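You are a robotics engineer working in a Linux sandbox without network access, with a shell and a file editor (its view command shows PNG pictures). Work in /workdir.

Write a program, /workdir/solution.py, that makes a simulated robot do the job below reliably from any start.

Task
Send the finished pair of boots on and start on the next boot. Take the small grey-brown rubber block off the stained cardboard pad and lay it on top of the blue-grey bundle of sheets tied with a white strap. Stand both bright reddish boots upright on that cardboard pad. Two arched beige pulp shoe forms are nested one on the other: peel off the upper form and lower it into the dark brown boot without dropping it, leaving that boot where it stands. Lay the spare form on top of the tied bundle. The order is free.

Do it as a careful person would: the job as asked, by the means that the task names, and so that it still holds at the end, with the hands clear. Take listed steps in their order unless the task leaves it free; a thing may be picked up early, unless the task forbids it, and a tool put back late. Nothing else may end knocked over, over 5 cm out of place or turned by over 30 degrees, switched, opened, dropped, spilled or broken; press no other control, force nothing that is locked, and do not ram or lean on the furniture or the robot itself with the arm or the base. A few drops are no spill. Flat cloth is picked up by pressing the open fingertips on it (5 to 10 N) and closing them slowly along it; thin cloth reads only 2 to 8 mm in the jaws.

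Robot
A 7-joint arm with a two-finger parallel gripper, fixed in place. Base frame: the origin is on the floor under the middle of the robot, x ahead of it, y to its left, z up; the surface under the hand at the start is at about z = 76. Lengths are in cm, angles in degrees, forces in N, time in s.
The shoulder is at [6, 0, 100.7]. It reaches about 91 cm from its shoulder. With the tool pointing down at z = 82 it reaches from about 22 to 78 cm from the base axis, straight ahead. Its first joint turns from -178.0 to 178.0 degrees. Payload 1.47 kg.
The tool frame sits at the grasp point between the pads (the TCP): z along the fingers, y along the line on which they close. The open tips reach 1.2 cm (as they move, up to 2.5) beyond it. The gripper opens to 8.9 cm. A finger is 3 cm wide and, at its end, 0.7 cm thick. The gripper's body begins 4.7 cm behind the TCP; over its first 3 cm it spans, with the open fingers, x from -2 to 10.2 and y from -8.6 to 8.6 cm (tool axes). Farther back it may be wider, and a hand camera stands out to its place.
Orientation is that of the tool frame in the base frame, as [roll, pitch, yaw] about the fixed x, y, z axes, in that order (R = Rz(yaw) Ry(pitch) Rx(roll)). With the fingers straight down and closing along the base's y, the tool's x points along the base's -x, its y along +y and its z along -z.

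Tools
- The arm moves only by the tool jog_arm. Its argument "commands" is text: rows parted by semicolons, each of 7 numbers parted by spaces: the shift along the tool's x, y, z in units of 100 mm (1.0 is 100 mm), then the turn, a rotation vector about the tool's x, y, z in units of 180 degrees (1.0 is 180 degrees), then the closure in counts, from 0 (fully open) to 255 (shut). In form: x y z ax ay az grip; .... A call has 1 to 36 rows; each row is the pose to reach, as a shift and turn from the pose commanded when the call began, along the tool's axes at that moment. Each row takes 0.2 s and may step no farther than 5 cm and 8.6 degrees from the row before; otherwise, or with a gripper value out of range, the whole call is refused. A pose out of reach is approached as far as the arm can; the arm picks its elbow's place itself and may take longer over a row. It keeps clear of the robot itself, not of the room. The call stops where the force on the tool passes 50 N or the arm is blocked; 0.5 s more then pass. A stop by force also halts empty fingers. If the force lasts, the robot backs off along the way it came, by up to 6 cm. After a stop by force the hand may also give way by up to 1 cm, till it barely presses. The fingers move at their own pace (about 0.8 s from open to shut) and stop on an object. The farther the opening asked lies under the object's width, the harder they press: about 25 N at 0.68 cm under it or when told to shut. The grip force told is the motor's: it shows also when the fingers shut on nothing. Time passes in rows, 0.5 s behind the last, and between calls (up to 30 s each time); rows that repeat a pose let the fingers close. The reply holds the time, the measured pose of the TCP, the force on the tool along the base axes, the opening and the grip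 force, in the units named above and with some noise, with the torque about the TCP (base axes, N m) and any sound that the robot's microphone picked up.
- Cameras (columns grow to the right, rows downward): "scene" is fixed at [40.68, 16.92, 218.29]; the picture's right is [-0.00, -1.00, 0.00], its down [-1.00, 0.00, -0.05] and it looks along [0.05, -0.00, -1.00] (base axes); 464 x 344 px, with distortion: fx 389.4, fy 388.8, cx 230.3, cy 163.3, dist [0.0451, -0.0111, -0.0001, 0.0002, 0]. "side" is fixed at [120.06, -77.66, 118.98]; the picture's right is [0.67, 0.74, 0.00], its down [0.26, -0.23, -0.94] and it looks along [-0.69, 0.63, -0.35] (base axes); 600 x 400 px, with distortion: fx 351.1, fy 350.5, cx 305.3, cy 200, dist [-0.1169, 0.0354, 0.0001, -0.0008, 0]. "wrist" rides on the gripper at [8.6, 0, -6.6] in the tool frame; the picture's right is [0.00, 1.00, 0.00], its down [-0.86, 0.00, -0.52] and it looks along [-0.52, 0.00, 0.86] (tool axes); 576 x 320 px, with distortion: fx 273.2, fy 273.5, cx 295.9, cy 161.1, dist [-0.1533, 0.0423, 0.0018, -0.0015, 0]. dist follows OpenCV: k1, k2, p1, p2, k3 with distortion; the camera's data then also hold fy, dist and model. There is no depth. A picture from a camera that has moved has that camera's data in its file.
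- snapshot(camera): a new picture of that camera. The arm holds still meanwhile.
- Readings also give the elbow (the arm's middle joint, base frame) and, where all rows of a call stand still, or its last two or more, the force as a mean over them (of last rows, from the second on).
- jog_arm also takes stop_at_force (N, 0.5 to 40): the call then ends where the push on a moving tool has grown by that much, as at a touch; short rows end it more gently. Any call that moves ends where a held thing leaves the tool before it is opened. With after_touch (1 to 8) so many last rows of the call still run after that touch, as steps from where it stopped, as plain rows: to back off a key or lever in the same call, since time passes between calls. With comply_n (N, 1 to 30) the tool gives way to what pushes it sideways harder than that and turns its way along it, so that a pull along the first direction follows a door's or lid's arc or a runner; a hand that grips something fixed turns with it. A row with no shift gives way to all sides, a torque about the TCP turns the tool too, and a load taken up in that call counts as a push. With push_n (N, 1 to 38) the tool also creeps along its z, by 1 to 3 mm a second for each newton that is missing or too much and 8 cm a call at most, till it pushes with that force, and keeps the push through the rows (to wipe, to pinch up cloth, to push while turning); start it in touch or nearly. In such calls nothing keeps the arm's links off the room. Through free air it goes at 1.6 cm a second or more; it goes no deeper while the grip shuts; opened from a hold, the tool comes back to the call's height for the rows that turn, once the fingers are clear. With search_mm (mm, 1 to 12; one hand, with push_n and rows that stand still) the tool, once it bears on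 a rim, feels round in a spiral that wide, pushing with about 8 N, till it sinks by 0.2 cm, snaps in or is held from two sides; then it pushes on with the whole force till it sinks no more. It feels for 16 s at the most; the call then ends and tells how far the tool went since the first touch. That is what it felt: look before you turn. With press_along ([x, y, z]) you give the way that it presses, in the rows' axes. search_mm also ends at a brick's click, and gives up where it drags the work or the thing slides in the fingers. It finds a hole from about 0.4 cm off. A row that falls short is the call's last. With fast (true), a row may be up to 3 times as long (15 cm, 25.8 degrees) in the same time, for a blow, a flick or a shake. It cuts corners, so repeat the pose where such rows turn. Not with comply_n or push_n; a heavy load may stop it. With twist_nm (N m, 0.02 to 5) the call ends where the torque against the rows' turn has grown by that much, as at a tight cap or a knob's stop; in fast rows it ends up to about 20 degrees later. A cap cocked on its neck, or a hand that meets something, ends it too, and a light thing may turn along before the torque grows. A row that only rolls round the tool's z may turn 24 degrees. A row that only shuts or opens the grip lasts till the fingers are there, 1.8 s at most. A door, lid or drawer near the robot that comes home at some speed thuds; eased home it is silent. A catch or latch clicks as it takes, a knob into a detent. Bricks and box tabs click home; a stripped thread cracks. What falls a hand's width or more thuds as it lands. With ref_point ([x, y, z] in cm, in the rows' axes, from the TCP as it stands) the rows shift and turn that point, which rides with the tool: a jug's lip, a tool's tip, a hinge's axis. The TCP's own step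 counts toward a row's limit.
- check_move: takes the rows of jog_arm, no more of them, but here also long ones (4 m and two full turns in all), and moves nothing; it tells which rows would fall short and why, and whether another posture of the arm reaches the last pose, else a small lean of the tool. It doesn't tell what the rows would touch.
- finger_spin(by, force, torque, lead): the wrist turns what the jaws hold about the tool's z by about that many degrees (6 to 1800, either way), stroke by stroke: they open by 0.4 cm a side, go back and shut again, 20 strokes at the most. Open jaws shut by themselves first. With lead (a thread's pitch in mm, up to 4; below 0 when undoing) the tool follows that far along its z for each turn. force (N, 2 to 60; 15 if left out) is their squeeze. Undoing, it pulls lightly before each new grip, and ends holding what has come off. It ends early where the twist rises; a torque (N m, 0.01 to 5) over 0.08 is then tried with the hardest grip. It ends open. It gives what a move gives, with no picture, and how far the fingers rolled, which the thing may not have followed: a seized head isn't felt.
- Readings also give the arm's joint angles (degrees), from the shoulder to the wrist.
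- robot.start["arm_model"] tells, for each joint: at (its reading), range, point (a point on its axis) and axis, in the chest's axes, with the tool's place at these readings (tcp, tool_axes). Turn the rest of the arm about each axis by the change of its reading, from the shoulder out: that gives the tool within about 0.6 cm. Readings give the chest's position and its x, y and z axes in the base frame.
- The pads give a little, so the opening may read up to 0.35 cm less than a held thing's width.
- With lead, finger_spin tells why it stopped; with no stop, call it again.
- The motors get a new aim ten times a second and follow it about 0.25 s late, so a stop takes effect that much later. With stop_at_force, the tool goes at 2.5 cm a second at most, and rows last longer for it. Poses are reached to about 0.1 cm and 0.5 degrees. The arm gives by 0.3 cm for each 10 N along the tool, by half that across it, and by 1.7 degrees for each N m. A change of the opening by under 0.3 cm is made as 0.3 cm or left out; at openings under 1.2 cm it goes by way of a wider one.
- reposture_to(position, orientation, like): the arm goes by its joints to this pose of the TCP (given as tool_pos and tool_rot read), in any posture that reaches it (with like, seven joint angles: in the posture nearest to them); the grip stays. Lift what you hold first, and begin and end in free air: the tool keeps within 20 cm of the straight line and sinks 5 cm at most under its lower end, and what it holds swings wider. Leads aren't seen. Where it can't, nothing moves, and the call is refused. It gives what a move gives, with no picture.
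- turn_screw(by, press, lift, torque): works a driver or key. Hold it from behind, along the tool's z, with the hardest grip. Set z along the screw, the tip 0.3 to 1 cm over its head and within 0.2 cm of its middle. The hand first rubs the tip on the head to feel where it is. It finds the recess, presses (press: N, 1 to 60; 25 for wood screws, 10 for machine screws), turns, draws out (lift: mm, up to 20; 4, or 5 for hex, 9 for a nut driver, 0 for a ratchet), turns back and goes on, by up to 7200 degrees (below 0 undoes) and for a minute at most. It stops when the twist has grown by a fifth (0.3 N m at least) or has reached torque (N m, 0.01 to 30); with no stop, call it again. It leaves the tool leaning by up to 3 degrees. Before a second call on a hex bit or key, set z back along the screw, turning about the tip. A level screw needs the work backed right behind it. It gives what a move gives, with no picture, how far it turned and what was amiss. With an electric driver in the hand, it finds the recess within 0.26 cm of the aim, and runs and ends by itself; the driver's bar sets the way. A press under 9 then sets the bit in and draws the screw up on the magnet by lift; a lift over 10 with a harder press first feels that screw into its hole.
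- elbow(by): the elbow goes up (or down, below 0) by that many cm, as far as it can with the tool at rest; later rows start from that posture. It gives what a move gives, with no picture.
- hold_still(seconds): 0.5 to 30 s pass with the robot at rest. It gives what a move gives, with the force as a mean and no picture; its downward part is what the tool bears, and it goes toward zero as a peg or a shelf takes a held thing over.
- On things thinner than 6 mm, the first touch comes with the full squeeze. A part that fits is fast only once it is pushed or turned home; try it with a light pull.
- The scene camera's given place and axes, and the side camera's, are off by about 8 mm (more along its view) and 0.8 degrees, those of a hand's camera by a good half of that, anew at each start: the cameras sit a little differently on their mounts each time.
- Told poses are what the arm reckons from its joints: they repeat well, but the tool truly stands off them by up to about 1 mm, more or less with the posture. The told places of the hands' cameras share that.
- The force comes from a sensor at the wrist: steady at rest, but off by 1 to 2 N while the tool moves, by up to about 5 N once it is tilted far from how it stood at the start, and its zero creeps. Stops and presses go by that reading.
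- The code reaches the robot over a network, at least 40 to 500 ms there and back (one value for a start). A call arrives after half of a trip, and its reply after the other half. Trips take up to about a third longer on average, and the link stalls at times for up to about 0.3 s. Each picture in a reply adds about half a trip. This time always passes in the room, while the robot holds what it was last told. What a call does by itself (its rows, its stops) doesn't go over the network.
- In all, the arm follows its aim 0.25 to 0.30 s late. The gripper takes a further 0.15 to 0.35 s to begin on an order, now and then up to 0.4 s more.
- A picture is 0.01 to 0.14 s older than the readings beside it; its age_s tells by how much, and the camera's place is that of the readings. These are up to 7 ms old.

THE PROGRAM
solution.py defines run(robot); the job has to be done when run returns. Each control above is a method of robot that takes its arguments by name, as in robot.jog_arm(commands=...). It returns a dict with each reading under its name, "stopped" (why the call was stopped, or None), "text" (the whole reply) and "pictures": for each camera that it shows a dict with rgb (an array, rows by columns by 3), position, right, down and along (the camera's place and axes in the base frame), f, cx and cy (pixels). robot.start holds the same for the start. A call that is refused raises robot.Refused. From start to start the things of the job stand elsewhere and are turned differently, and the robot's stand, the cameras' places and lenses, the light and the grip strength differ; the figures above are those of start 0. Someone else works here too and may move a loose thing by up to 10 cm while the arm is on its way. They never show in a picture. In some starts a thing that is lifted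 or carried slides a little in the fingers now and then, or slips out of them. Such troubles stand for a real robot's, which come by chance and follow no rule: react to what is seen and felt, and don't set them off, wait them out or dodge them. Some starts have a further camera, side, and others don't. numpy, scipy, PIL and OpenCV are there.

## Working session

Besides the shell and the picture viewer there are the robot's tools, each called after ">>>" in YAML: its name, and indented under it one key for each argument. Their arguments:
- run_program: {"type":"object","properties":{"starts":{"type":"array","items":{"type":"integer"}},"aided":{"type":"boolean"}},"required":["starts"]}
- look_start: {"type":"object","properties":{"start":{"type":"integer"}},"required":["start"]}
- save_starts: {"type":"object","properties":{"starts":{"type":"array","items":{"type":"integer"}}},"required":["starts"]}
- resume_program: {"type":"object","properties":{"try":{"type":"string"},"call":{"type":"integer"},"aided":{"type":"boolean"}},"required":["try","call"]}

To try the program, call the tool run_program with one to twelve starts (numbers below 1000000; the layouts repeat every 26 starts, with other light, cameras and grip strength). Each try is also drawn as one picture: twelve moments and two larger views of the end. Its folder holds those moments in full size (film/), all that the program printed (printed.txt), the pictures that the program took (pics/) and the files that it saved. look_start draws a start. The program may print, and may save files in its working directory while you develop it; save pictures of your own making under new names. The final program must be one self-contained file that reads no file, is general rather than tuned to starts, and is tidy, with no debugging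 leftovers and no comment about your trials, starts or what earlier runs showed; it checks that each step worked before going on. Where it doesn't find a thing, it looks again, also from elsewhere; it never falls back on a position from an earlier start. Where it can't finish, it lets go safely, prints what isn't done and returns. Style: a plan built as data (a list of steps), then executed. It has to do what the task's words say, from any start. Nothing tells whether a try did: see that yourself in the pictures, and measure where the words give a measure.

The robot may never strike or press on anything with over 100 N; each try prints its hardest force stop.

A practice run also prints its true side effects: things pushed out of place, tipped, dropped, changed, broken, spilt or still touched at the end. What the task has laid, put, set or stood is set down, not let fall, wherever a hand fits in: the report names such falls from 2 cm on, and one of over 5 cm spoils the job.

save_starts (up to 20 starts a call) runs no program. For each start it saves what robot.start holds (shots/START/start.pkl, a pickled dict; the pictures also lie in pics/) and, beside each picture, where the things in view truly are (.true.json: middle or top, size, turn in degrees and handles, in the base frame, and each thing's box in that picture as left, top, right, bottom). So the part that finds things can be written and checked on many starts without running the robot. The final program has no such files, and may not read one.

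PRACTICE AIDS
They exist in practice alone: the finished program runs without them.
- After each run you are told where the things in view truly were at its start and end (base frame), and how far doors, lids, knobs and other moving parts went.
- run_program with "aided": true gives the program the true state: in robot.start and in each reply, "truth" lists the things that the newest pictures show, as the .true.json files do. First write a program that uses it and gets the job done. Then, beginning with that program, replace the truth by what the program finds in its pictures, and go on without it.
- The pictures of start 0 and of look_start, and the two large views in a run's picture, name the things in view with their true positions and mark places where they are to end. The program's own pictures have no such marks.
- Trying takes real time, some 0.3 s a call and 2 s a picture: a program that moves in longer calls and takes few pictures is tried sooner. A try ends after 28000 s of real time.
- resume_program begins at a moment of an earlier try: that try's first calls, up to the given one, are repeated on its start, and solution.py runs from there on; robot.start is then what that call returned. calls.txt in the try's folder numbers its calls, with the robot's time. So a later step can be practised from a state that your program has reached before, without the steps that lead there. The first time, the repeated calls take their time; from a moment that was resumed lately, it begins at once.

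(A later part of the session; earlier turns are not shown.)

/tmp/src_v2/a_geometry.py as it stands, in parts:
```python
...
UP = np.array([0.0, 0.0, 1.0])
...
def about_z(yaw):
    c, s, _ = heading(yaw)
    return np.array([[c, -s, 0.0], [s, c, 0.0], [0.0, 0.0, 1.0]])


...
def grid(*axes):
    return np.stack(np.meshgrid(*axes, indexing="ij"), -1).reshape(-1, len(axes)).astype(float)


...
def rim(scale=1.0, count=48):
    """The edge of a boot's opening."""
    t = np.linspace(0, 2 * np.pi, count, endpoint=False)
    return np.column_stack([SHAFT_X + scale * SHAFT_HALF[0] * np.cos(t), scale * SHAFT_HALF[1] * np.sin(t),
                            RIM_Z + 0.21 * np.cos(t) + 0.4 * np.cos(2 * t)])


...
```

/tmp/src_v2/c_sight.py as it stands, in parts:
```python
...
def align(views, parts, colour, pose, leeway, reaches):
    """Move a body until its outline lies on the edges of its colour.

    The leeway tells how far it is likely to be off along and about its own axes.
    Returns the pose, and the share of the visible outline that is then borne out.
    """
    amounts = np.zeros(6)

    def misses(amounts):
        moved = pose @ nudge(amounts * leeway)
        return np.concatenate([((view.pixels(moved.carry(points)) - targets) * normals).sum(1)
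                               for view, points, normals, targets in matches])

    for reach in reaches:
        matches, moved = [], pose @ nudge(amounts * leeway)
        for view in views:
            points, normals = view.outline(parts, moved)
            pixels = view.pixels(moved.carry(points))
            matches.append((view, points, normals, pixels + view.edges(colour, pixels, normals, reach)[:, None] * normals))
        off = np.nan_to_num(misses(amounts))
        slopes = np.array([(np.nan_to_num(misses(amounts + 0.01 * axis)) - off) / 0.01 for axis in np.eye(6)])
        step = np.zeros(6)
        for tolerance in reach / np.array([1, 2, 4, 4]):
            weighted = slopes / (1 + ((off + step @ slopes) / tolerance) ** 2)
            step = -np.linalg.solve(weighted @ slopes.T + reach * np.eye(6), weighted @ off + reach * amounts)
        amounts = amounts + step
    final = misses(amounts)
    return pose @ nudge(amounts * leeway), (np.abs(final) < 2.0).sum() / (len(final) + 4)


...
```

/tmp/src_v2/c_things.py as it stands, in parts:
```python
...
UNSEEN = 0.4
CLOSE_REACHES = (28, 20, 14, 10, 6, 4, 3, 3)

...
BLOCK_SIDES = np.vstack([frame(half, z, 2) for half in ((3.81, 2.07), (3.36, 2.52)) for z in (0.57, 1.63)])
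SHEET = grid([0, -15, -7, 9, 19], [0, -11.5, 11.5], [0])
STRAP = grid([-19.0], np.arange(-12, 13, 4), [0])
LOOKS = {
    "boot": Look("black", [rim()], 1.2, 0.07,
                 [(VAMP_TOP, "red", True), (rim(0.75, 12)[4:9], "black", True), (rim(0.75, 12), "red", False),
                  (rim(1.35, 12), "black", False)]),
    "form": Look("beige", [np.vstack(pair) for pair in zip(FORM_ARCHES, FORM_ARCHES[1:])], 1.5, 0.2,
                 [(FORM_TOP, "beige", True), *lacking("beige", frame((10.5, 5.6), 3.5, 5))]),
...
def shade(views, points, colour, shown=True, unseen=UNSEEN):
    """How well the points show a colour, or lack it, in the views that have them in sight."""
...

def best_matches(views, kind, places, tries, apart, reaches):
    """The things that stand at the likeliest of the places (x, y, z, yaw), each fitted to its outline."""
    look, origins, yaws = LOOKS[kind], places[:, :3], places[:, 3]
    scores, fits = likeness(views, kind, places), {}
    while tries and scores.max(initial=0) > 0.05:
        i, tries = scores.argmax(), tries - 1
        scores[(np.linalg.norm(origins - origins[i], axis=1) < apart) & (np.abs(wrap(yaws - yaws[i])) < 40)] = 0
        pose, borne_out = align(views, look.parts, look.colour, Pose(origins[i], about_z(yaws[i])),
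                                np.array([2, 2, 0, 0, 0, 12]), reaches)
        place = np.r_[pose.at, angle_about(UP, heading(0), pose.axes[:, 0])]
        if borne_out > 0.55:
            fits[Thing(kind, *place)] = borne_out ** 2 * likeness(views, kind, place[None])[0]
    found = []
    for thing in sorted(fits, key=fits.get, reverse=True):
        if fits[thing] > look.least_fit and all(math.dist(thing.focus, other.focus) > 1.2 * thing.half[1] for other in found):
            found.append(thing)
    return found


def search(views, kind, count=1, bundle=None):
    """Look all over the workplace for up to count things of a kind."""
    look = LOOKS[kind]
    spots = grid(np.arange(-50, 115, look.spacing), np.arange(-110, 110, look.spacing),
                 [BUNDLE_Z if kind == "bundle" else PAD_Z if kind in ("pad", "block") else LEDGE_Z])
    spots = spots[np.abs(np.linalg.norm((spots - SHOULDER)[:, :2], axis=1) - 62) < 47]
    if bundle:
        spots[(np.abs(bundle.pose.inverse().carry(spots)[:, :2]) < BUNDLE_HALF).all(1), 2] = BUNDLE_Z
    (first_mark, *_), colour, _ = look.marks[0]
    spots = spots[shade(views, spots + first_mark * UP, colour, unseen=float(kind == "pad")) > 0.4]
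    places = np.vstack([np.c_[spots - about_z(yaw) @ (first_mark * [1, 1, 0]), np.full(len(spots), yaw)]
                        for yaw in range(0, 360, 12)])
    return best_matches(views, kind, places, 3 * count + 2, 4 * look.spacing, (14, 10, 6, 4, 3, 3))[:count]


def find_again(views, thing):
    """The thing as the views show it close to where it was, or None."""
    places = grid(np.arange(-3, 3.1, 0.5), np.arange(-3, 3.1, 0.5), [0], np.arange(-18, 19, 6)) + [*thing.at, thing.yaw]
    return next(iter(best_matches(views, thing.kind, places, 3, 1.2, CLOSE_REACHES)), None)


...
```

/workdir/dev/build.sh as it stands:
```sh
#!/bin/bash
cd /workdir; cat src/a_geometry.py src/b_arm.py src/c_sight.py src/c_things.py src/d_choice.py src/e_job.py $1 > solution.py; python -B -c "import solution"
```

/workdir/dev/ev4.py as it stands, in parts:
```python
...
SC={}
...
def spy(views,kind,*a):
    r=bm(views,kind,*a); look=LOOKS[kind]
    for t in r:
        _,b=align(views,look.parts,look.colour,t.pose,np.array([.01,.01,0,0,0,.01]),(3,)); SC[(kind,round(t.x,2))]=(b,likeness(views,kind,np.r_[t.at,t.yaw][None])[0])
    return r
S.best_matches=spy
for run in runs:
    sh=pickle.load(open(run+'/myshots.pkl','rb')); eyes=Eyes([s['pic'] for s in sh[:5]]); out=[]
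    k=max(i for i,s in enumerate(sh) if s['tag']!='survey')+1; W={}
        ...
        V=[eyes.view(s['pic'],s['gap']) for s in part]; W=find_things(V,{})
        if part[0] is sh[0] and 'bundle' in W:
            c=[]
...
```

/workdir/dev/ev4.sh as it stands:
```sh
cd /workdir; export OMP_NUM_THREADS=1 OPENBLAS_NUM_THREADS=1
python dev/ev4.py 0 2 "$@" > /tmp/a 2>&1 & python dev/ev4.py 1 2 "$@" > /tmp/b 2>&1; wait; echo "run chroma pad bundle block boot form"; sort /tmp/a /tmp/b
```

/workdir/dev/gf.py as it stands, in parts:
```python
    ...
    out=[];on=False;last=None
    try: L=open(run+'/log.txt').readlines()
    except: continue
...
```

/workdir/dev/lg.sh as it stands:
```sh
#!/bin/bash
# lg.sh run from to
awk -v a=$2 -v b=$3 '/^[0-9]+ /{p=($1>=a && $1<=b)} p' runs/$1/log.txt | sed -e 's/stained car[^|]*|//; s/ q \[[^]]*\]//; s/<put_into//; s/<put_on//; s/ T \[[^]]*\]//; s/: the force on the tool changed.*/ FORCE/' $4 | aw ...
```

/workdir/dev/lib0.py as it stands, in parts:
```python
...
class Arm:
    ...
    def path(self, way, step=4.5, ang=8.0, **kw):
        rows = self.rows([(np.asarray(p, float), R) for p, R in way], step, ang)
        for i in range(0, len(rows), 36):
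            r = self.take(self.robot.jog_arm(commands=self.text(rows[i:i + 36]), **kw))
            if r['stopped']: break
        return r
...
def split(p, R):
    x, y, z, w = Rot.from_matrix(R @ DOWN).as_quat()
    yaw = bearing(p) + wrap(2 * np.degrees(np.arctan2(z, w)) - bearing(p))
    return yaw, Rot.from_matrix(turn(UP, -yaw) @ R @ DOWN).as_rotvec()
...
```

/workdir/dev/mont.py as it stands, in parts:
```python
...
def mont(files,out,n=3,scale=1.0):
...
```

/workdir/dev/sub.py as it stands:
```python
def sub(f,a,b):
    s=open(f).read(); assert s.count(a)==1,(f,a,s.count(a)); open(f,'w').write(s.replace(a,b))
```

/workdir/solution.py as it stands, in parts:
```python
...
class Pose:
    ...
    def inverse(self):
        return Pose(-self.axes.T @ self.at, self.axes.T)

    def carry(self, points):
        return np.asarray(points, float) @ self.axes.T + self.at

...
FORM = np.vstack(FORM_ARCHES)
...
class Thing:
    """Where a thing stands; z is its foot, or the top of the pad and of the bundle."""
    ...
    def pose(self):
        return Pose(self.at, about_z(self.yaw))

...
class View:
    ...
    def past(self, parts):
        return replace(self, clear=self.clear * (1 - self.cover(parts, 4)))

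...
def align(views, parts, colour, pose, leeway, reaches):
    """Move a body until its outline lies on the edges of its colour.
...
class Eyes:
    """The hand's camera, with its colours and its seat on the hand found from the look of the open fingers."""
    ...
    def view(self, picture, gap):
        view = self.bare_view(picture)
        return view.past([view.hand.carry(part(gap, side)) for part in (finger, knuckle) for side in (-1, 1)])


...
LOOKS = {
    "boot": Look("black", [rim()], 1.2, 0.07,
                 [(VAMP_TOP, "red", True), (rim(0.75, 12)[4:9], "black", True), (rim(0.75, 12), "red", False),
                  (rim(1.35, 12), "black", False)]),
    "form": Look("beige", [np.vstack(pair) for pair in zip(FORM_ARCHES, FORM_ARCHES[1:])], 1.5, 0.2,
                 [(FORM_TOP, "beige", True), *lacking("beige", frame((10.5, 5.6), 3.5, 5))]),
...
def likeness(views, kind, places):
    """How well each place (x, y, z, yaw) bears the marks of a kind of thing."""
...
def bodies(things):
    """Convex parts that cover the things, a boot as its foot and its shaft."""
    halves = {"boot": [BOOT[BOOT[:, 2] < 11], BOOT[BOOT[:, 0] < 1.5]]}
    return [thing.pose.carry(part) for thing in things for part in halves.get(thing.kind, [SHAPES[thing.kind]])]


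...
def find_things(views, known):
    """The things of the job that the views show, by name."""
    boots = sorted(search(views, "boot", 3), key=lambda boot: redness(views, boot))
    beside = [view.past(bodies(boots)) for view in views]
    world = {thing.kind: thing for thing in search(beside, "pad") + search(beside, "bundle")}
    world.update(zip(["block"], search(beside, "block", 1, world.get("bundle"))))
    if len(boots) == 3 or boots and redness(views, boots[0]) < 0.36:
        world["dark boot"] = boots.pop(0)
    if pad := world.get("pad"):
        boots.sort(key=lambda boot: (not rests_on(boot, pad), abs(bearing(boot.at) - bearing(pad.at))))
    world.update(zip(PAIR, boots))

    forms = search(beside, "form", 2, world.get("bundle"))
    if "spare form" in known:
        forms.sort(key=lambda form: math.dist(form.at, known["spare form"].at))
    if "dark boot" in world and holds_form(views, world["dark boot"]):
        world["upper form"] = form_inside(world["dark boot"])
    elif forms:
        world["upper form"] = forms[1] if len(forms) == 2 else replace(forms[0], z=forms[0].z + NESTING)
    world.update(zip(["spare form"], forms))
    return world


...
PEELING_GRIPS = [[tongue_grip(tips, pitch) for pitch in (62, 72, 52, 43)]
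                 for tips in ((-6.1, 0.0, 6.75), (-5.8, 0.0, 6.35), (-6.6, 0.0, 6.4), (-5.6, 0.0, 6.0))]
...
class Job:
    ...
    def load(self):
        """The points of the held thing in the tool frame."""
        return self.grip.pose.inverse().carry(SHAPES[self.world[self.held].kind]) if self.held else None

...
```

View /workdir/dev/m.png

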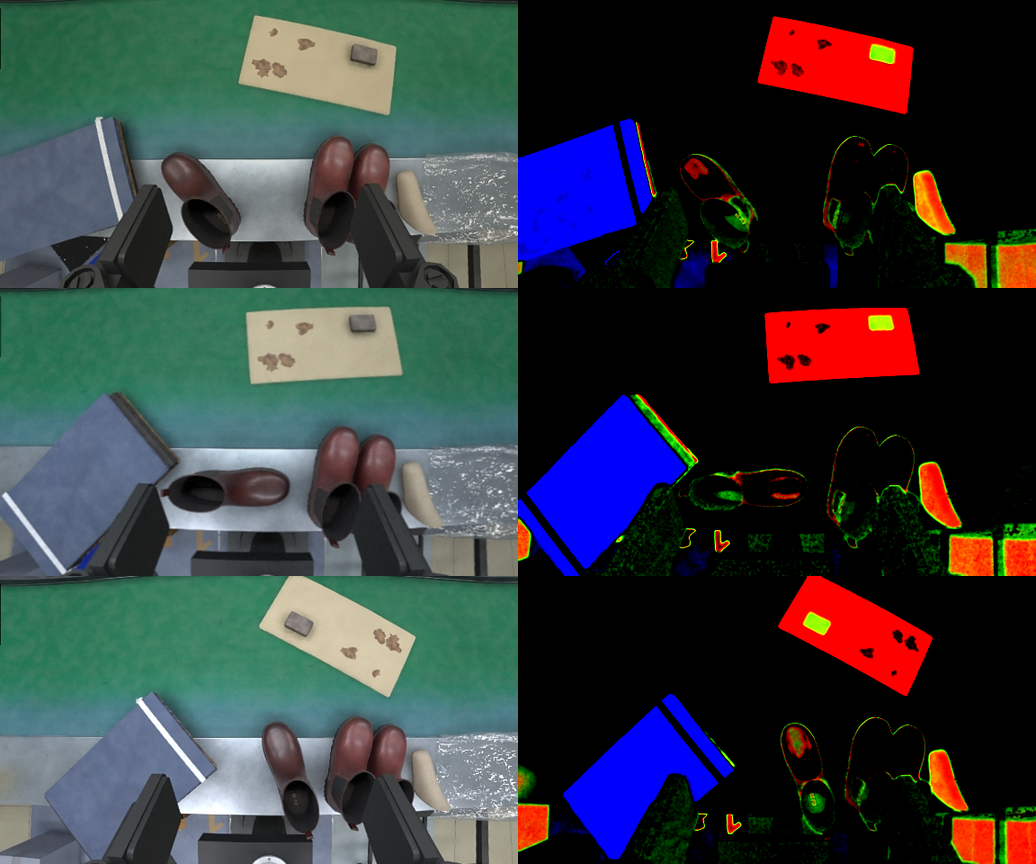

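```bash
cd /workdir && python - <<'E'
import sys; sys.path[:0]=['dev']
from sub import sub
sub('src/c_sight.py','(np.abs(final) < 2.0)','(np.abs(final) < reaches[-1] - 1)')
f='src/c_things.py'
sub(f,'CLOSE_REACHES = (28, 20, 14, 10, 6, 4, 3, 3)','FAR_REACHES, CLOSE_REACHES = (14, 10, 7, 6, 6), (28, 20, 14, 10, 6, 4, 3, 3)')
sub(f,'(14, 10, 6, 4, 3, 3))[:count]','FAR_REACHES)[:count]')
sub(f,'SHEET = grid([0, -15, -7, 9, 19], [0, -11.5, 11.5], [0])','SHEET = grid([-15, -7, 0, 9, 19], [-11.5, 0, 11.5], [0])')
s=open(f).read()
a=s.index('    (first_mark, *_), colour, _'); b=s.index('    return best_matches(views, kind, places, 3 * count')
s=s[:a]+'''    marks, colour, _ = look.marks[0]
    spots = spots[shade(views, spots + marks[0] * UP, colour, unseen=float(kind == "pad")) > 0.4]
    anchors = marks[[0, -1]] if kind in ("pad", "bundle") else marks[:1]
    places = np.vstack([np.c_[spots - about_z(yaw) @ (anchor * [1, 1, 0]), np.full(len(spots), yaw)]
                        for anchor, yaw in product(anchors, range(0, 180 if kind == "pad" else 360, 12))])
'''+s[b:]
open(f,'w').write(s)
f='dev/ev4.py'
sub(f,'(3,))','a[-1][-1:])')
sub(f,"    return r\n","""    n={'boot':3}.get(kind,1)
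    if len(r)>n: b,l=SC[(kind,round(r[n].x,2))]; out.append('[FP %s %.2f %s]'%(kind,b*b*l,(r[n].at-r[0].at).round()))
    return r
""")
sub(f,"if part[0] is sh[0] and","if 0 and")
E
dev/build.sh; time dev/ev4.sh 'runs/04[357]*' 'runs/051_start10[67]*' 'runs/051_start105[89]' 'runs/052*'
```

```text
run chroma pad bundle block boot form
043_20 96 95 88 49 83 | [FP form 0.28 [-4.  1.  0.]] 54 74 86 41 74 |
043_21 [FP boot 0.09 [-6.  8.  0.]] 94 88 87 44 81 | 59 82 86 28 86 |
043_22 80 94 87 42 81 | 44 81 88 44 61 |
043_23 [FP boot 0.14 [-10.   5.   0.]] 92 88 74 37 84 | 58 79 70 34 33 |
045_1040 85 87 53 48 66 | 63 77 75 32 74 |
045_1041 96 96 87 48 79 | 66 93 89 42 83 |
045_1042 95 88 87 52 82 | 65 71 89 42 73 |
045_1043 82 90 89 46 84 | 58 78 87 52 65 |
045_1044 96 95 90 41 82 | 70 77 87 35 73 |
045_1045 95 94 84 43 71 | [FP form 0.21 [-2. 59. -6.]] 64 81 89 30 83 |
045_1046 95 92 74 50 75 | 47 80 85 34 80 |
045_1047 93 94 87 47 79 | 50 78 84 37 80 |
045_1048 95 95 87 47 79 | 55 83 92 36 76 |
045_1049 80 93 78 52 66 | 46 80 85 28 76 |
045_1050 [FP boot 0.14 [-34. -23.   0.]] 95 95 85 51 82 | 57 78 88 49 57 |
045_1051 95 96 80 41 81 | 54 80 84 41 86 |
047_1041 95 97 88 41 81 | 65 81 88 44 74 |
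047_1046 94 91 67 48 77 | [FP form 0.23 [-1.  5.  0.]] 46 80 22 43 75 |
047_1050 95 95 87 49 80 | 62 77 79 54 62 |
047_1052 94 94 88 49 85 | [FP form 0.23 [-0.  5.  0.]] 68 84 84 37 74 |
047_1053 95 94 78 38 82 | [FP form 0.21 [ 49. -35.  -6.]] 52 76 83 39 77 |
047_1054 [FP boot 0.11 [-30. -15.   0.]] 95 89 83 50 82 | 54 73 90 36 77 |
047_1055 95 95 82 45 82 | 60 85 86 37 73 |
047_1056 93 92 84 39 79 | 59 82 85 16 67 |
047_1057 93 88 87 49 69 | 53 70 83 44 70 |
047_1061 96 90 87 42 79 | 54 72 83 34 61 |
047_1063 [FP boot 0.09 [-10.   4.   0.]] 95 91 86 42 81 | 70 67 88 39 65 |
047_1065 97 90 79 43 82 | 57 76 84 44 80 |
051_1058 90 94 81 49 85 | 57 80 84 37 82 |
051_1059 93 94 75 45 80 | [FP form 0.19 [-6. 57. -6.]] 57 78 84 33 84 |
051_1060 94 93 82 44 79 | 56 79 81 43 75 |
051_1062 80 94 85 45 79 | 53 77 88 38 74 |
051_1064 79 94 86 44 87 | 46 76 89 24 79 |
051_1072 92 92 81 49 77 | [FP form 0.20 [42. 14. -6.]] 56 80 82 38 77 |
052_300001 91 69 79 40 57 | 54 58 79 32 68 |
052_410002 94 94 85 42 76 | 63 82 86 36 74 |
052_520003 81 95 88 53 85 | 57 82 87 45 77 |
052_630004 89 94 88 51 83 | [FP form 0.22 [  2. -64.  -6.]] 47 77 89 30 81 |
052_740005 91 92 82 43 79 | [FP form 0.21 [ 50. -49.  -6.]] 51 86 89 41 80 |
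052_999999 96 93 86 37 78 | 94 77 84 38 76 |
real	2m18.292s
user	4m17.553s
sys	0m11.550s
```

```bash
cd /workdir && cat > dev/ev5.py <<'E'
"""scores of close looks in recorded runs"""
import sys,glob,pickle,re,collections; sys.path[:0]=['dev','.']
import solution as S
from solution import *
KIND=lambda n:n.split()[-1]
res=collections.defaultdict(list)
for run in sorted(sum([glob.glob(a) for a in sys.argv[1:]],[])):
    sh=pickle.load(open(run+'/myshots.pkl','rb')); eyes=Eyes([s['pic'] for s in sh[:5]]); W={}; cur=[]; tag=''
    for l in open(run+'/log.txt'):
        if m:=re.match(r'\d+ (\S+) shot (\d+)',l):
            s=sh[int(m.group(2))]; cur=(cur if s['tag']=='dark boot' and cur and cur[-1]['tag']=='dark boot' else [])+[s]; tag=m.group(1)
        elif l.startswith('#seen'):
            k=l[6:l.index('[')-1]; t=W[k]=Thing(KIND(k),*map(float,l[l.index('[')+1:l.index(']')].split()))
            if 'survey' in tag: continue
            boots=bodies(o for o in W.values() if o.kind=='boot'!=t.kind); V=[eyes.view(s['pic'],s['gap']).past(boots) for s in cur]
            if cur[0]['gap']<7: V=[v.past([v.hand.carry(PEELING_GRIPS[0][0].pose.inverse().carry(FORM))]) for v in V]
            look=LOOKS[t.kind]; b,b4=[align(V,look.parts,look.colour,t.pose,np.array([.01,.01,0,0,0,.01]),(r,))[1] for r in (3,4.5)]; lk=likeness(V,t.kind,np.r_[t.at,t.yaw][None])[0]
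            res[(k if 'dark' in k else t.kind,'<'.join(tag.split('<')[1:3]),cur[0]['gap']<7)].append((round(b*b*lk,2),round(b,2),round(b4,2),run[5:].replace('start',''),cur[0]['n']))
for k,v in res.items(): print(*k,len(v),'med %.2f'%np.median([x[0] for x in v]),*['| %.2f b%.2f/%.2f %s n%d'%x for x in sorted(v)[:3]])
E
python dev/ev5.py 'runs/04[57]*' 'runs/051*'
```

```text
block refresh<pick False 37 med 0.89 | 0.46 b0.69/0.90 045_1050 n25 | 0.64 b0.82/0.93 047_1065 n29 | 0.85 b0.93/0.95 047_1052 n33
block refresh<put_on False 33 med 0.89 | 0.85 b0.95/0.95 047_1065 n44 | 0.86 b0.95/0.95 047_1050 n57 | 0.88 b0.95/0.95 047_1053 n46
pad look_at<put_on False 69 med 0.76 | 0.48 b0.96/0.97 045_1049 n56 | 0.49 b0.96/0.97 051_1064 n75 | 0.52 b0.96/0.97 047_1063 n76
boot refresh<pick False 69 med 0.32 | 0.16 b0.84/0.86 047_1054 n68 | 0.18 b0.93/0.93 045_1043 n58 | 0.19 b0.93/0.93 045_1050 n49
boot refresh<put_on False 68 med 0.38 | 0.21 b0.92/0.92 045_1044 n68 | 0.24 b0.91/0.91 047_1041 n95 | 0.24 b0.92/0.92 045_1041 n55
form look_at<peel_off False 44 med 0.85 | 0.41 b0.96/0.96 047_1063 n102 | 0.50 b0.90/0.96 045_1050 n82 | 0.54 b0.93/0.96 047_1050 n117
form refresh<pick False 77 med 0.60 | 0.20 b0.87/0.93 047_1065 n153 | 0.24 b0.87/0.90 051_1072 n160 | 0.24 b0.88/0.97 051_1052 n160
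form look_at<peel_off True 34 med 0.60 | 0.33 b0.68/0.76 045_1045 n101 | 0.48 b0.79/0.86 045_1051 n97 | 0.53 b0.81/0.93 045_1044 n88
dark boot look_at<put_into True 34 med 0.51 | 0.29 b0.92/0.92 051_1059 n119 | 0.32 b0.92/0.93 051_1058 n120 | 0.37 b0.90/0.93 047_1052 n206
form refresh<put_on False 33 med 0.50 | 0.26 b0.70/0.81 047_1053 n176 | 0.29 b0.94/0.97 047_1065 n176 | 0.29 b0.94/0.97 051_1046 n177
block look_at<put_on False 10 med 0.85 | 0.85 b0.93/0.93 051_1046 n31 | 0.85 b0.93/0.93 051_1052 n33 | 0.85 b0.93/0.93 051_1053 n27
form look_at<put_on False 10 med 0.90 | 0.62 b0.96/0.96 051_1053 n148 | 0.86 b0.96/0.96 051_1052 n155 | 0.86 b0.96/0.96 051_1058 n149
```

```bash
cd /workdir && python - <<'E'
import sys; sys.path[:0]=['dev']
from sub import sub
f='src/c_things.py'
sub(f,'def best_matches(views, kind, places, tries, apart, reaches):','def best_matches(views, kind, places, tries, apart, reaches, least_fit):')
sub(f,'fits[thing] > look.least_fit and','fits[thing] > least_fit and')
sub(f,'FAR_REACHES)[:count]','FAR_REACHES, look.least_fit)[:count]')
sub(f,'3, 1.2, CLOSE_REACHES))','3, 1.2, CLOSE_REACHES, 0.09))')
sub(f,'[rim()], 1.2, 0.07','[rim()], 1.2, 0.1')
sub(f,'FORM_ARCHES[1:])], 1.5, 0.2','FORM_ARCHES[1:])], 1.5, 0.32')
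E
dev/build.sh; W=120 dev/lg.sh 052_start999999 71 82 | sed 's/_f<//g'; for r in 300001:75 630004:89 740005:129 740005:152 999999:81 520003:153; do grep "^${r#*:} " runs/052_start${r%:*}/log.txt | awk -v r=${r%:*} '{print r, $NF}'; done > /tmp/l; cat > /tmp/v.py <<'E'
import sys,pickle; sys.path[:0]=['dev','.']
import numpy as np
from mont import mont
mont([np.uint8(pickle.load(open(f'runs/052_start{l.split()[0]}/myshots.pkl','rb'))[int(l.split()[1])]['pic']['rgb']) for l in open('/tmp/l')],'dev/m.png',3,.65)
E
python /tmp/v.py
```

```text
71 picture<refresh<pick<_p shot 11
#seen first boot [ 45.55  -1.5   76.   -17.69]
72 fingers<pick<_p t 135.8 [40.74, 4.02, 100.99] F [0.2, -0.2, -0.1] gap 3.0 0.1 
73 line<pick<_p t 136.8 [40.62, 3.97, 97.78] F [0.2, 0.0, -0.2] gap 3.0 0.0 
74 line<pick<_p t 139.9 [40.63, 3.97, 91.84] F [0.4, -0.1, -0.2] gap 3.0 0.0 
75 fingers<pick<_p t 141.6 [40.63, 4.01, 91.85] F [0.7, -0.6, -0.1] gap 0.57 27.0 
76 line<pick<_p t 143.5 [40.61, 4.01, 94.97] F [0.4, -0.1, -4.2] gap 0.57 26.4 
77 cruise<travel<set_down t 145.2 [40.63, 4.0, 94.94] F [0.3, -0.4, 0.1] gap 2.07 0.1 
78 cruise<travel<set_down t 147.6 [62.96, 7.85, 94.76] F [-1.6, -0.3, -0.7] gap 0.36 26.2 
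79 square_up<cruise<travel<set_down t 148.7 [62.95, 7.86, 94.85] F [-0.1, -0.9, -3.2] gap 0.33 25.5 
80 cruise<travel<set_down t 151.0 [81.68, 14.15, 95.21] F [-2.8, 1.3, 2.4] gap 0.39 25.8 
81 picture<check_grip<set_down shot 12
#grip first boot [ 0.  0. -0.  0.  0. -0.]
82 set_down t 152.7 [81.72, 14.34, 95.08] F [-1.9, 0.1, 0.6] gap 0.39 25.9 stopped in row 4 FORCE
```

View /workdir/dev/m.png

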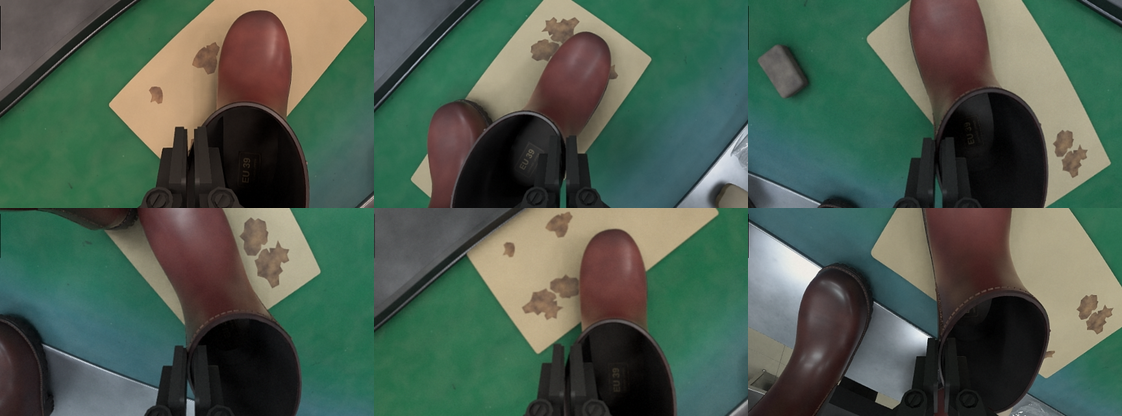

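```bash
cd /workdir && cat > /tmp/w.py <<'E'
import re,glob,sys,numpy as np
for pats in (('runs/04[57]*','runs/051*'),('runs/052*',)):
  R=[]
  for run in sorted(sum([glob.glob(a) for a in pats],[])):
    st=None; prev=None
    for l in open(run+'/log.txt'):
        m=re.match(r'(\d+) (\S+) t .* F (\[[^]]*\]) .* gap (\S+) (\S+) q',l)
        if not m: continue
        F=np.array(eval(m.group(3))); gap=float(m.group(4)); tag=m.group(2)
        if tag.startswith('fingers<pick') and gap>2: F0=F
        if gap<1.4 and st is None: st=[]; g0=gap
        elif st is not None and ('let_go' in tag or 'recover' in tag): R.append((*np.max(st,0).round(2).tolist(),run[5:],m.group(1))); st=None
        elif st is not None and not tag.replace('_f<','').startswith('set_down') and gap<1.4: st.append((F[2]-F0[2],np.hypot(*(F-F0)[:2]),abs(gap-g0)))
        if st==[] and 'recover' in tag: st=None
  print(len(R))
  for k in range(3): print(sorted([r[k] for r in R])[::-1][:14])
E
python /tmp/w.py
```

```text
68
[-3.4, -3.4, -3.5, -3.5, -3.6, -3.7, -3.7, -3.8, -3.8, -3.8, -3.8, -3.8, -3.9, -3.9]
[3.57, 1.3, 1.3, 1.2, 1.17, 1.17, 1.14, 1.04, 1.0, 0.92, 0.92, 0.81, 0.76, 0.73]
[0.06, 0.05, 0.05, 0.04, 0.04, 0.04, 0.04, 0.04, 0.04, 0.04, 0.04, 0.04, 0.04, 0.04]
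18
[18.6, 7.4, 7.2, 3.4, 3.3, 0.7, -1.6, -1.7, -2.4, -2.7, -3.8, -4.1, -4.2, -4.3]
[10.04, 6.25, 5.4, 3.81, 3.75, 3.33, 0.99, 0.95, 0.82, 0.73, 0.71, 0.58, 0.51, 0.45]
[0.24, 0.23, 0.19, 0.13, 0.1, 0.05, 0.03, 0.0, 0.0, 0.0, 0.0, 0.0, 0.0, 0.0]
```

```bash
cd /workdir; wc -l src/* solution.py; cat src/b_arm.py
```

```text
   371 src/a_geometry.py
    96 src/b_arm.py
   166 src/c_sight.py
   175 src/c_things.py
   185 src/d_choice.py
   327 src/e_job.py
  1320 solution.py
  2640 total


# ---------------------------------------------------------------- the arm

ROWS_PER_CALL, ROWS_PER_LEG = 36, 8
FELL_SHORT = "it fell short of its aim"


class Arm:
    """The robot's arm and gripper, driven by poses in the base frame."""

    def __init__(self, robot):
        self.robot = robot
        self.opening = FULL_GAP
        self.note(robot.start)

    def note(self, reply):
        self.pose = Pose(np.array(reply["tool_pos"], float),
                         Rotation.from_euler("xyz", reply["tool_rot"], degrees=True).as_matrix())
        self.gap, self.squeeze = reply["finger_gap"], reply["gripper_force"]
        self.force = np.array(reply["contact_force"], float)
        self.joints = reply["joint angles"]
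        return reply.get("stopped")

    def jog(self, offsets, **guards):
        closure = round(255 * (1 - self.opening / FULL_GAP))
        rows = [np.r_[offset.at / 10, Rotation.from_matrix(offset.axes).as_rotvec() / np.pi] for offset in offsets]
        commands = "; ".join(" ".join(f"{value:.5f}" for value in row) + f" {closure}" for row in rows)
        try:
            return self.note(self.robot.jog_arm(commands=commands, **guards))
        except self.robot.Refused as refusal:
            raise Setback(f"a move was refused: {refusal}") from refusal

    def follow(self, poses, **guards):
        """Pass through the poses; returns why the move was stopped, or None."""
        for first in range(0, len(poses), ROWS_PER_CALL - 1):
            lead_in = between(self.pose, poses[first], 4.8, 8.3)
            here = self.pose.inverse()
            stopped = self.jog([here @ pose for pose in lead_in + poses[first + 1:first + ROWS_PER_CALL - 1]], **guards)
            if stopped:
                return stopped
        return None if self.is_near(poses[-1], 1.5, 5.0) else FELL_SHORT

    def is_near(self, pose, distance, angle):
        return len(between(self.pose, pose, distance, angle)) == 1

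    def cruise(self, poses):
        """Follow poses through free air, bringing the elbow back up whenever it drifts aside."""
        for first in range(0, len(poses), ROWS_PER_LEG):
            leg = poses[first:first + ROWS_PER_LEG]
            stopped = self.follow(leg)
            if not stopped and abs(self.joints[2]) > 8 and wrist_roll(leg[-1]) < EASY_ROLL:
                stopped = self.square_up(leg[-1])
            if stopped:
                return stopped
        return None

    def line(self, pose, stride=2.0, **guards):
        return self.follow(between(self.pose, pose, stride), **guards)

    def ease_wrist(self):
        """Bring a hand that is wound past half a turn back within it, so that routes unwind it."""
        yaw, roll = self.pose.yaw_and_lean()[0] - bearing(self.pose.at), self.joints[4] + self.joints[6]
        if yaw * roll > 120 ** 2:
            return self.line(Pose(self.pose.at, about_z(185 * np.sign(yaw) - yaw) @ self.pose.axes))
        return None

    def fingers(self, opening):
        self.opening = float(np.clip(opening, 0.0, FULL_GAP))
        if self.jog([STAY]):
            self.jog([STAY])

    def close_gently(self, narrowest, squeeze):
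        """Close in small steps until the fingers press at least so hard."""
        while self.squeeze < squeeze and narrowest < self.gap < self.opening + 0.45:
            self.fingers(self.opening - 0.32)

    def pinch_lightly(self, narrowest, widest):
        """Feel the width of what lies between the fingers, then just hold it."""
        self.fingers(widest)
        self.close_gently(narrowest, 0.8)
        for _ in range(3):
            width = self.gap
            if width < narrowest or 3.5 < self.squeeze < 8.0:
                return
            self.fingers(width + 0.3)
            self.fingers(width - 0.26)

    def square_up(self, pose):
        """Take up a pose in free air again with the elbow up, where the arm finds a way to."""
        angles = Rotation.from_matrix(pose.axes).as_euler("xyz", degrees=True)
        try:
            return self.note(self.robot.reposture_to(position=pose.at.tolist(), orientation=angles.tolist(),
                                                     like=[float(angle) for angle in elbow_up_joints(pose)]))
        except self.robot.Refused:
            return None
```

```bash
cd /workdir; cat src/e_job.py
```

```text
# ---------------------------------------------------------------- handling

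# Bearings, distance from the shoulder and pitch of the hand; the second round is for what the first one misses.
SURVEY_ROUNDS = [((-88, -44, 0, 44, 88), 38, 55), ((-72, -24, 24, 72), 44, 58)]
TOUCH = {"boot": 7, "block": 3, "form": 3}
THINGS = {"pad", "bundle", "block", *PAIR, "dark boot", "upper form", "spare form"}


def lookout(yaw, distance, pitch):
    return Pose(SHOULDER + distance * heading(yaw) + 36 * UP, pitched(yaw, pitch))


class Job:
    """The arm, what is known of the things, and the moves that all steps share."""

    def __init__(self, robot):
        self.robot, self.arm = robot, Arm(robot)
        self.eyes = None
        self.world = {}
        self.held = None
        self.grip = None

    def obstacles(self):
        return Obstacles(apart_from(self.world, self.held))

    def load(self):
        """The points of the held thing in the tool frame."""
        return self.grip.pose.inverse().carry(SHAPES[self.world[self.held].kind]) if self.held else None

    def travel(self, pose):
        """Go to a pose through free air; where the arm runs into its limits, square it up and go on."""
        arm = self.arm
        for _ in range(3):
            stopped = arm.ease_wrist() or arm.cruise(route(arm.pose, pose, self.obstacles(), arm.gap, self.load()))
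            if stopped != FELL_SHORT:
                break
            above = arm.pose.raised(5)
            self.expect_free(arm.square_up(above if arm_frame(above) else lookout(bearing(above.at), 44, 70)))
        self.expect_free(stopped)

    def expect_free(self, stopped):
        """Check that a move ran to its end, with what was held still in the fingers."""
        if self.held and not self.has_hold():
            name, self.held = self.held, None
            raise Setback(f"the {name} is not in the fingers")
        if stopped:
            raise Setback(f"the arm was stopped: {stopped}")

    def has_hold(self):
        narrowest, widest = self.grip.holding_gaps
        self.arm.close_gently(narrowest, self.grip.light_squeeze)
        return narrowest < self.arm.gap < widest and self.arm.squeeze > 2.5

    def picture(self):
        return self.robot.snapshot(camera="wrist")["pictures"]["wrist"]

    def view_past_load(self, picture):
        view = self.eyes.view(picture, self.arm.gap)
        return view.past([view.hand.carry(self.load())]) if self.held else view

    def survey(self):
        """Look all round and note where the things are."""
        pictures, held = [], {self.held: self.world[self.held]} if self.held else {}
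        for bearings, distance, pitch in SURVEY_ROUNDS:
            for yaw in sorted(bearings, reverse=bool(bearing(self.arm.pose.at) > 0)):
                self.travel(lookout(yaw, distance, pitch))
                pictures.append(self.picture())
            self.eyes = self.eyes or Eyes(pictures)
            self.world = find_things(list(map(self.view_past_load, pictures)), self.world) | held
            if THINGS <= set(self.world):
                return

    def look_at(self, name, distance, sides=(0.0,)):
        """Look down on a thing, with it to these sides of the picture; tells whether it is about where it was."""
        thing, obstacles, pictures = self.world[name], self.obstacles(), []
        outward = bearing(thing.focus)
        turns = [np.clip(wrap(thing.yaw - outward, 180), -60, 60), 0] if self.held else [0]

        def room(pose):
            return min(obstacles.room(pose, self.arm.gap, self.load()), obstacles.room(pose.backed(2), self.arm.gap), 5)

        for side in sides:
            sights = [CAMERA.carry((distance + extra) * np.array([side, -0.15, 1])) for extra in (0, 6, 12)]
            stances = [pitched(outward + turn, pitch) for turn in turns for pitch in (62, 54, 72, 46, 82, 38, 92)]
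            pose = max((Pose(thing.focus - axes @ sight, axes) for sight, axes in product(sights, stances)), key=room)
            if room(pose) > LEAST_ROOM:
                self.travel(pose)
                pictures.append(self.picture())
        return self.refresh(name, pictures)

    def refresh(self, name, pictures=None):
        """Note just where a thing in sight is; tells whether it is about where it was."""
        thing = self.world[name]
        boots = bodies(other for other in self.world.values() if other.kind == "boot" != thing.kind)
        found = find_again([self.view_past_load(picture).past(boots) for picture in pictures or [self.picture()]], thing)
        self.world[name] = found or thing
        return found is not None

    def check_grip(self):
        """See how a held boot or form now sits between the fingers; they hide too much of the block."""
        kind = self.world[self.held].kind
        if kind == "block":
            return
        view = self.eyes.view(self.picture(), self.arm.gap)
        seen = find_in_hand(view, kind, view.hand @ self.grip.pose.inverse(), view.hand.backed(-1.5).at)
        self.grip = replace(self.grip, pose=seen.inverse() @ view.hand,
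                            standoff=seen.inverse() @ view.hand @ self.grip.pose.inverse() @ self.grip.standoff)

    def pick(self, name, choose):
        """Take hold of a thing; choose() gives the grip and the place, anew whenever it has moved."""
        arm = self.arm
        grip, place = choose()
        for _ in range(3):
            self.travel(self.world[name].pose @ grip.standoff)
            if not self.refresh(name):
                raise Setback(f"the {name} is not where it was")
            grip, place = choose()
            if arm.is_near(self.world[name].pose @ grip.standoff, 2.5, 12.0):
                break
        else:
            self.travel(self.world[name].pose @ grip.standoff)
        standoff, pose = self.world[name].pose @ grip.standoff, self.world[name].pose @ grip.pose
        arm.fingers(grip.opening)
        self.expect_free(arm.line(blend(standoff, pose)(0.35)))
        self.expect_free(arm.line(pose, 0.5, stop_at_force=8))
        if grip.light_squeeze:
            arm.pinch_lightly(*grip.holding_gaps)
        else:
            arm.fingers(0)
        self.held, self.grip = name, grip
        self.expect_free(arm.line(pose.raised(HOVER), 0.6))
        return place

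    def set_down(self, place):
        """Lower the held thing onto a place until it touches, and let go."""
        arm, pose = self.arm, place.pose @ self.grip.pose
        self.travel(pose.raised(HOVER))
        self.check_grip()
        pose = place.pose @ self.grip.pose
        arm.follow(between(arm.pose, pose.raised(0.8), 0.5) + between(pose.raised(0.8), pose.raised(-0.5), 0.12),
                   stop_at_force=TOUCH[place.kind])
        self.expect_free(None)
        if not arm.is_near(pose, 1.6, 6.0):
            arm.line(arm.pose.raised(HOVER), 1.0)
            raise Setback(f"the {self.held} does not come down on its place")
        self.let_go(place, arm.pose @ self.grip.pose.inverse() @ self.grip.standoff)

    def let_go(self, place, way_out):
        self.arm.fingers(self.grip.opening)
        self.world[self.held], self.held = place, None
        self.expect_free(self.arm.line(way_out, 1.2))
        self.arm.fingers(FULL_GAP)

    def recover(self):
        """After a setback, put back what is held and get the hand clear; it never lets go in the air."""
        arm = self.arm
        if self.held:
            with suppress(Setback):
                self.set_down(self.world[self.held])
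        with suppress(Setback):
            if self.held:
                self.rest_load()
            arm.fingers(max(arm.gap + 1.0, 3.0))
            arm.line(arm.pose.raised(np.clip(115 - arm.pose.at[2], 0, STANDOFF)), stop_at_force=10)
            arm.fingers(FULL_GAP)

    def rest_load(self):
        """Lower the held thing onto whatever is below it."""
        above = self.arm.pose
        below = above.raised(BELT_Z - 1.0 - above.carry(self.load())[:, 2].min())
        if self.arm.line(below, 0.4, stop_at_force=TOUCH[self.world[self.held].kind]) in (None, FELL_SHORT):
            self.arm.line(above)
            raise Setback("there is nothing to set it on")
        self.held = None


def put_on(job, step):
    if step.thing == "spare form" and nested(job.world):
        raise Blocked("the upper form still sits on it")
    name, distance = ("pad", 44) if step.target == "pad" else (step.thing, 32)
    if not job.look_at(name, distance):
        raise Setback(f"the {name} is not where it was")
    place = job.pick(step.thing, lambda: choose_move(job.world, step.thing, step.target, step.grips))
    job.set_down(place)
    if not job.refresh(step.thing):
        raise Setback(f"the {step.thing} is not where it was put")


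def peel_off(job, step):
    """Lift the upper form alone; where the other one comes along, put both back and grip a little differently."""
    for grips in step.grips:
        if not job.look_at(step.thing, 28):
            raise Setback(f"the {step.thing} is not where it was")
        on_the_other = nested(job.world)
        job.pick(step.thing, lambda: (choose_tongue_grip(job.world, step.thing, step.target, grips), None))
        job.expect_free(job.arm.line(job.arm.pose.raised(8), 1.0))
        job.check_grip()
        if not on_the_other or job.look_at("spare form", 32, (-0.53,)):
            return
        job.set_down(job.world[step.thing])
    raise Setback("the forms do not come apart")


def feel_along(arm, way):
    """Go down the way, yielding to light touches; returns the poses that were reached."""
    unloaded = []
    for pose in way[:2]:
        arm.follow(between(arm.pose, pose) + [pose] * 3)
        unloaded.append(arm.force)
    pitches = np.array(WAY_INTO_BOOT)[:, 2]
    shares = (pitches - pitches[0]) / (pitches[1] - pitches[0])
    eased, passed = np.zeros(3), way[:2]
    for pose, share in zip(way[2:], shares[2:]):
        for _ in range(5):
            stopped = arm.line(pose.shifted(eased), 0.5, stop_at_force=8)
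            push = arm.force - (1 - share) * unloaded[0] - share * unloaded[1]
            if np.linalg.norm(push) > 0.9:
                eased += np.clip(0.1 * push, -0.2, 0.2)
            if not stopped and np.linalg.norm(push) < 2.5:
                passed.append(arm.pose)
                break
        else:
            break
    return passed


def put_into(job, step):
    arm = job.arm
    peel_off(job, step)
    if not job.look_at(step.target, 25, (-0.53, 0.53)):
        job.survey()
        if step.target not in job.world or not job.look_at(step.target, 25, (-0.53, 0.53)):
            raise Setback(f"the {step.target} is not to be seen")
    boot = job.world[step.target]
    job.travel(way_into(boot, job.grip)[0])
    job.check_grip()
    passed = feel_along(arm, way_into(boot, job.grip))
    if len(passed) <= DEEP_ENOUGH or not hides_toe(job.eyes.view(job.picture(), arm.gap), boot):
        arm.follow(through([arm.pose] + passed[::-1], 0.7, 4.0))
        job.expect_free("the form does not go down the shaft")
    job.expect_free(None)
    job.let_go(form_inside(boot), arm.pose.backed(STANDOFF))
    if not holds_form([job.view_past_load(job.picture())], boot):
        raise Setback("the form does not show in the boot")


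def lies_on(world, step):
    return rests_on(world[step.thing], world[step.target])


def sits_in(world, step):
    return math.dist(world[step.thing].at, form_inside(world[step.target]).at) < 3


# ---------------------------------------------------------------- the plan

@dataclass(frozen=True)
class Step:
    words: str
    thing: str
    target: str
    grips: list
    act: Callable
    check: Callable

    def missing(self, world):
        return [name for name in (self.thing, self.target) if name not in world]

    def done(self, world):
        return not self.missing(world) and self.check(world, self)


PLAN = [
    Step("lay the rubber block on the bundle", "block", "bundle", BLOCK_GRIPS, put_on, lies_on),
    Step("stand one reddish boot on the pad", "first boot", "pad", SHAFT_GRIPS, put_on, lies_on),
    Step("stand the other reddish boot on the pad", "second boot", "pad", SHAFT_GRIPS, put_on, lies_on),
    Step("lower the upper form into the dark boot", "upper form", "dark boot", PEELING_GRIPS, put_into, sits_in),
    Step("lay the spare form on the bundle", "spare form", "bundle", FORM_GRIPS, put_on, lies_on),
]
ROUNDS, ATTEMPTS = 3, 5


def look_round(job):
    for _ in range(ROUNDS):
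        try:
            return job.survey()
        except Setback as reason:
            print(f"Setback in looking round: {reason}.")
            job.recover()


def advance(job, attempts):
    """Attempt the first open step that can be done as things stand; tells whether there was one."""
    for step in PLAN:
        if job.held:
            job.recover()
        if job.held or attempts[step.words] == ATTEMPTS or step.missing(job.world) or step.done(job.world):
            continue
        try:
            step.act(job, step)
        except Blocked as reason:
            print(f"Putting off '{step.words}': {reason}.")
            continue
        except Setback as reason:
            print(f"Setback in '{step.words}': {reason}.")
            job.recover()
            look_round(job)
        attempts[step.words] += 1
        return True
    return False


def run(robot):
    job, attempts = Job(robot), Counter()
    look_round(job)
    for _ in range(ROUNDS):
        while advance(job, attempts):
            pass
        look_round(job)
        if all(step.done(job.world) for step in PLAN):
            print("All done.")
            return
    for step in PLAN:
        if not step.done(job.world):
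            print(f"Not done: {step.words}.", *[f"The {name} was not found." for name in step.missing(job.world)])
```

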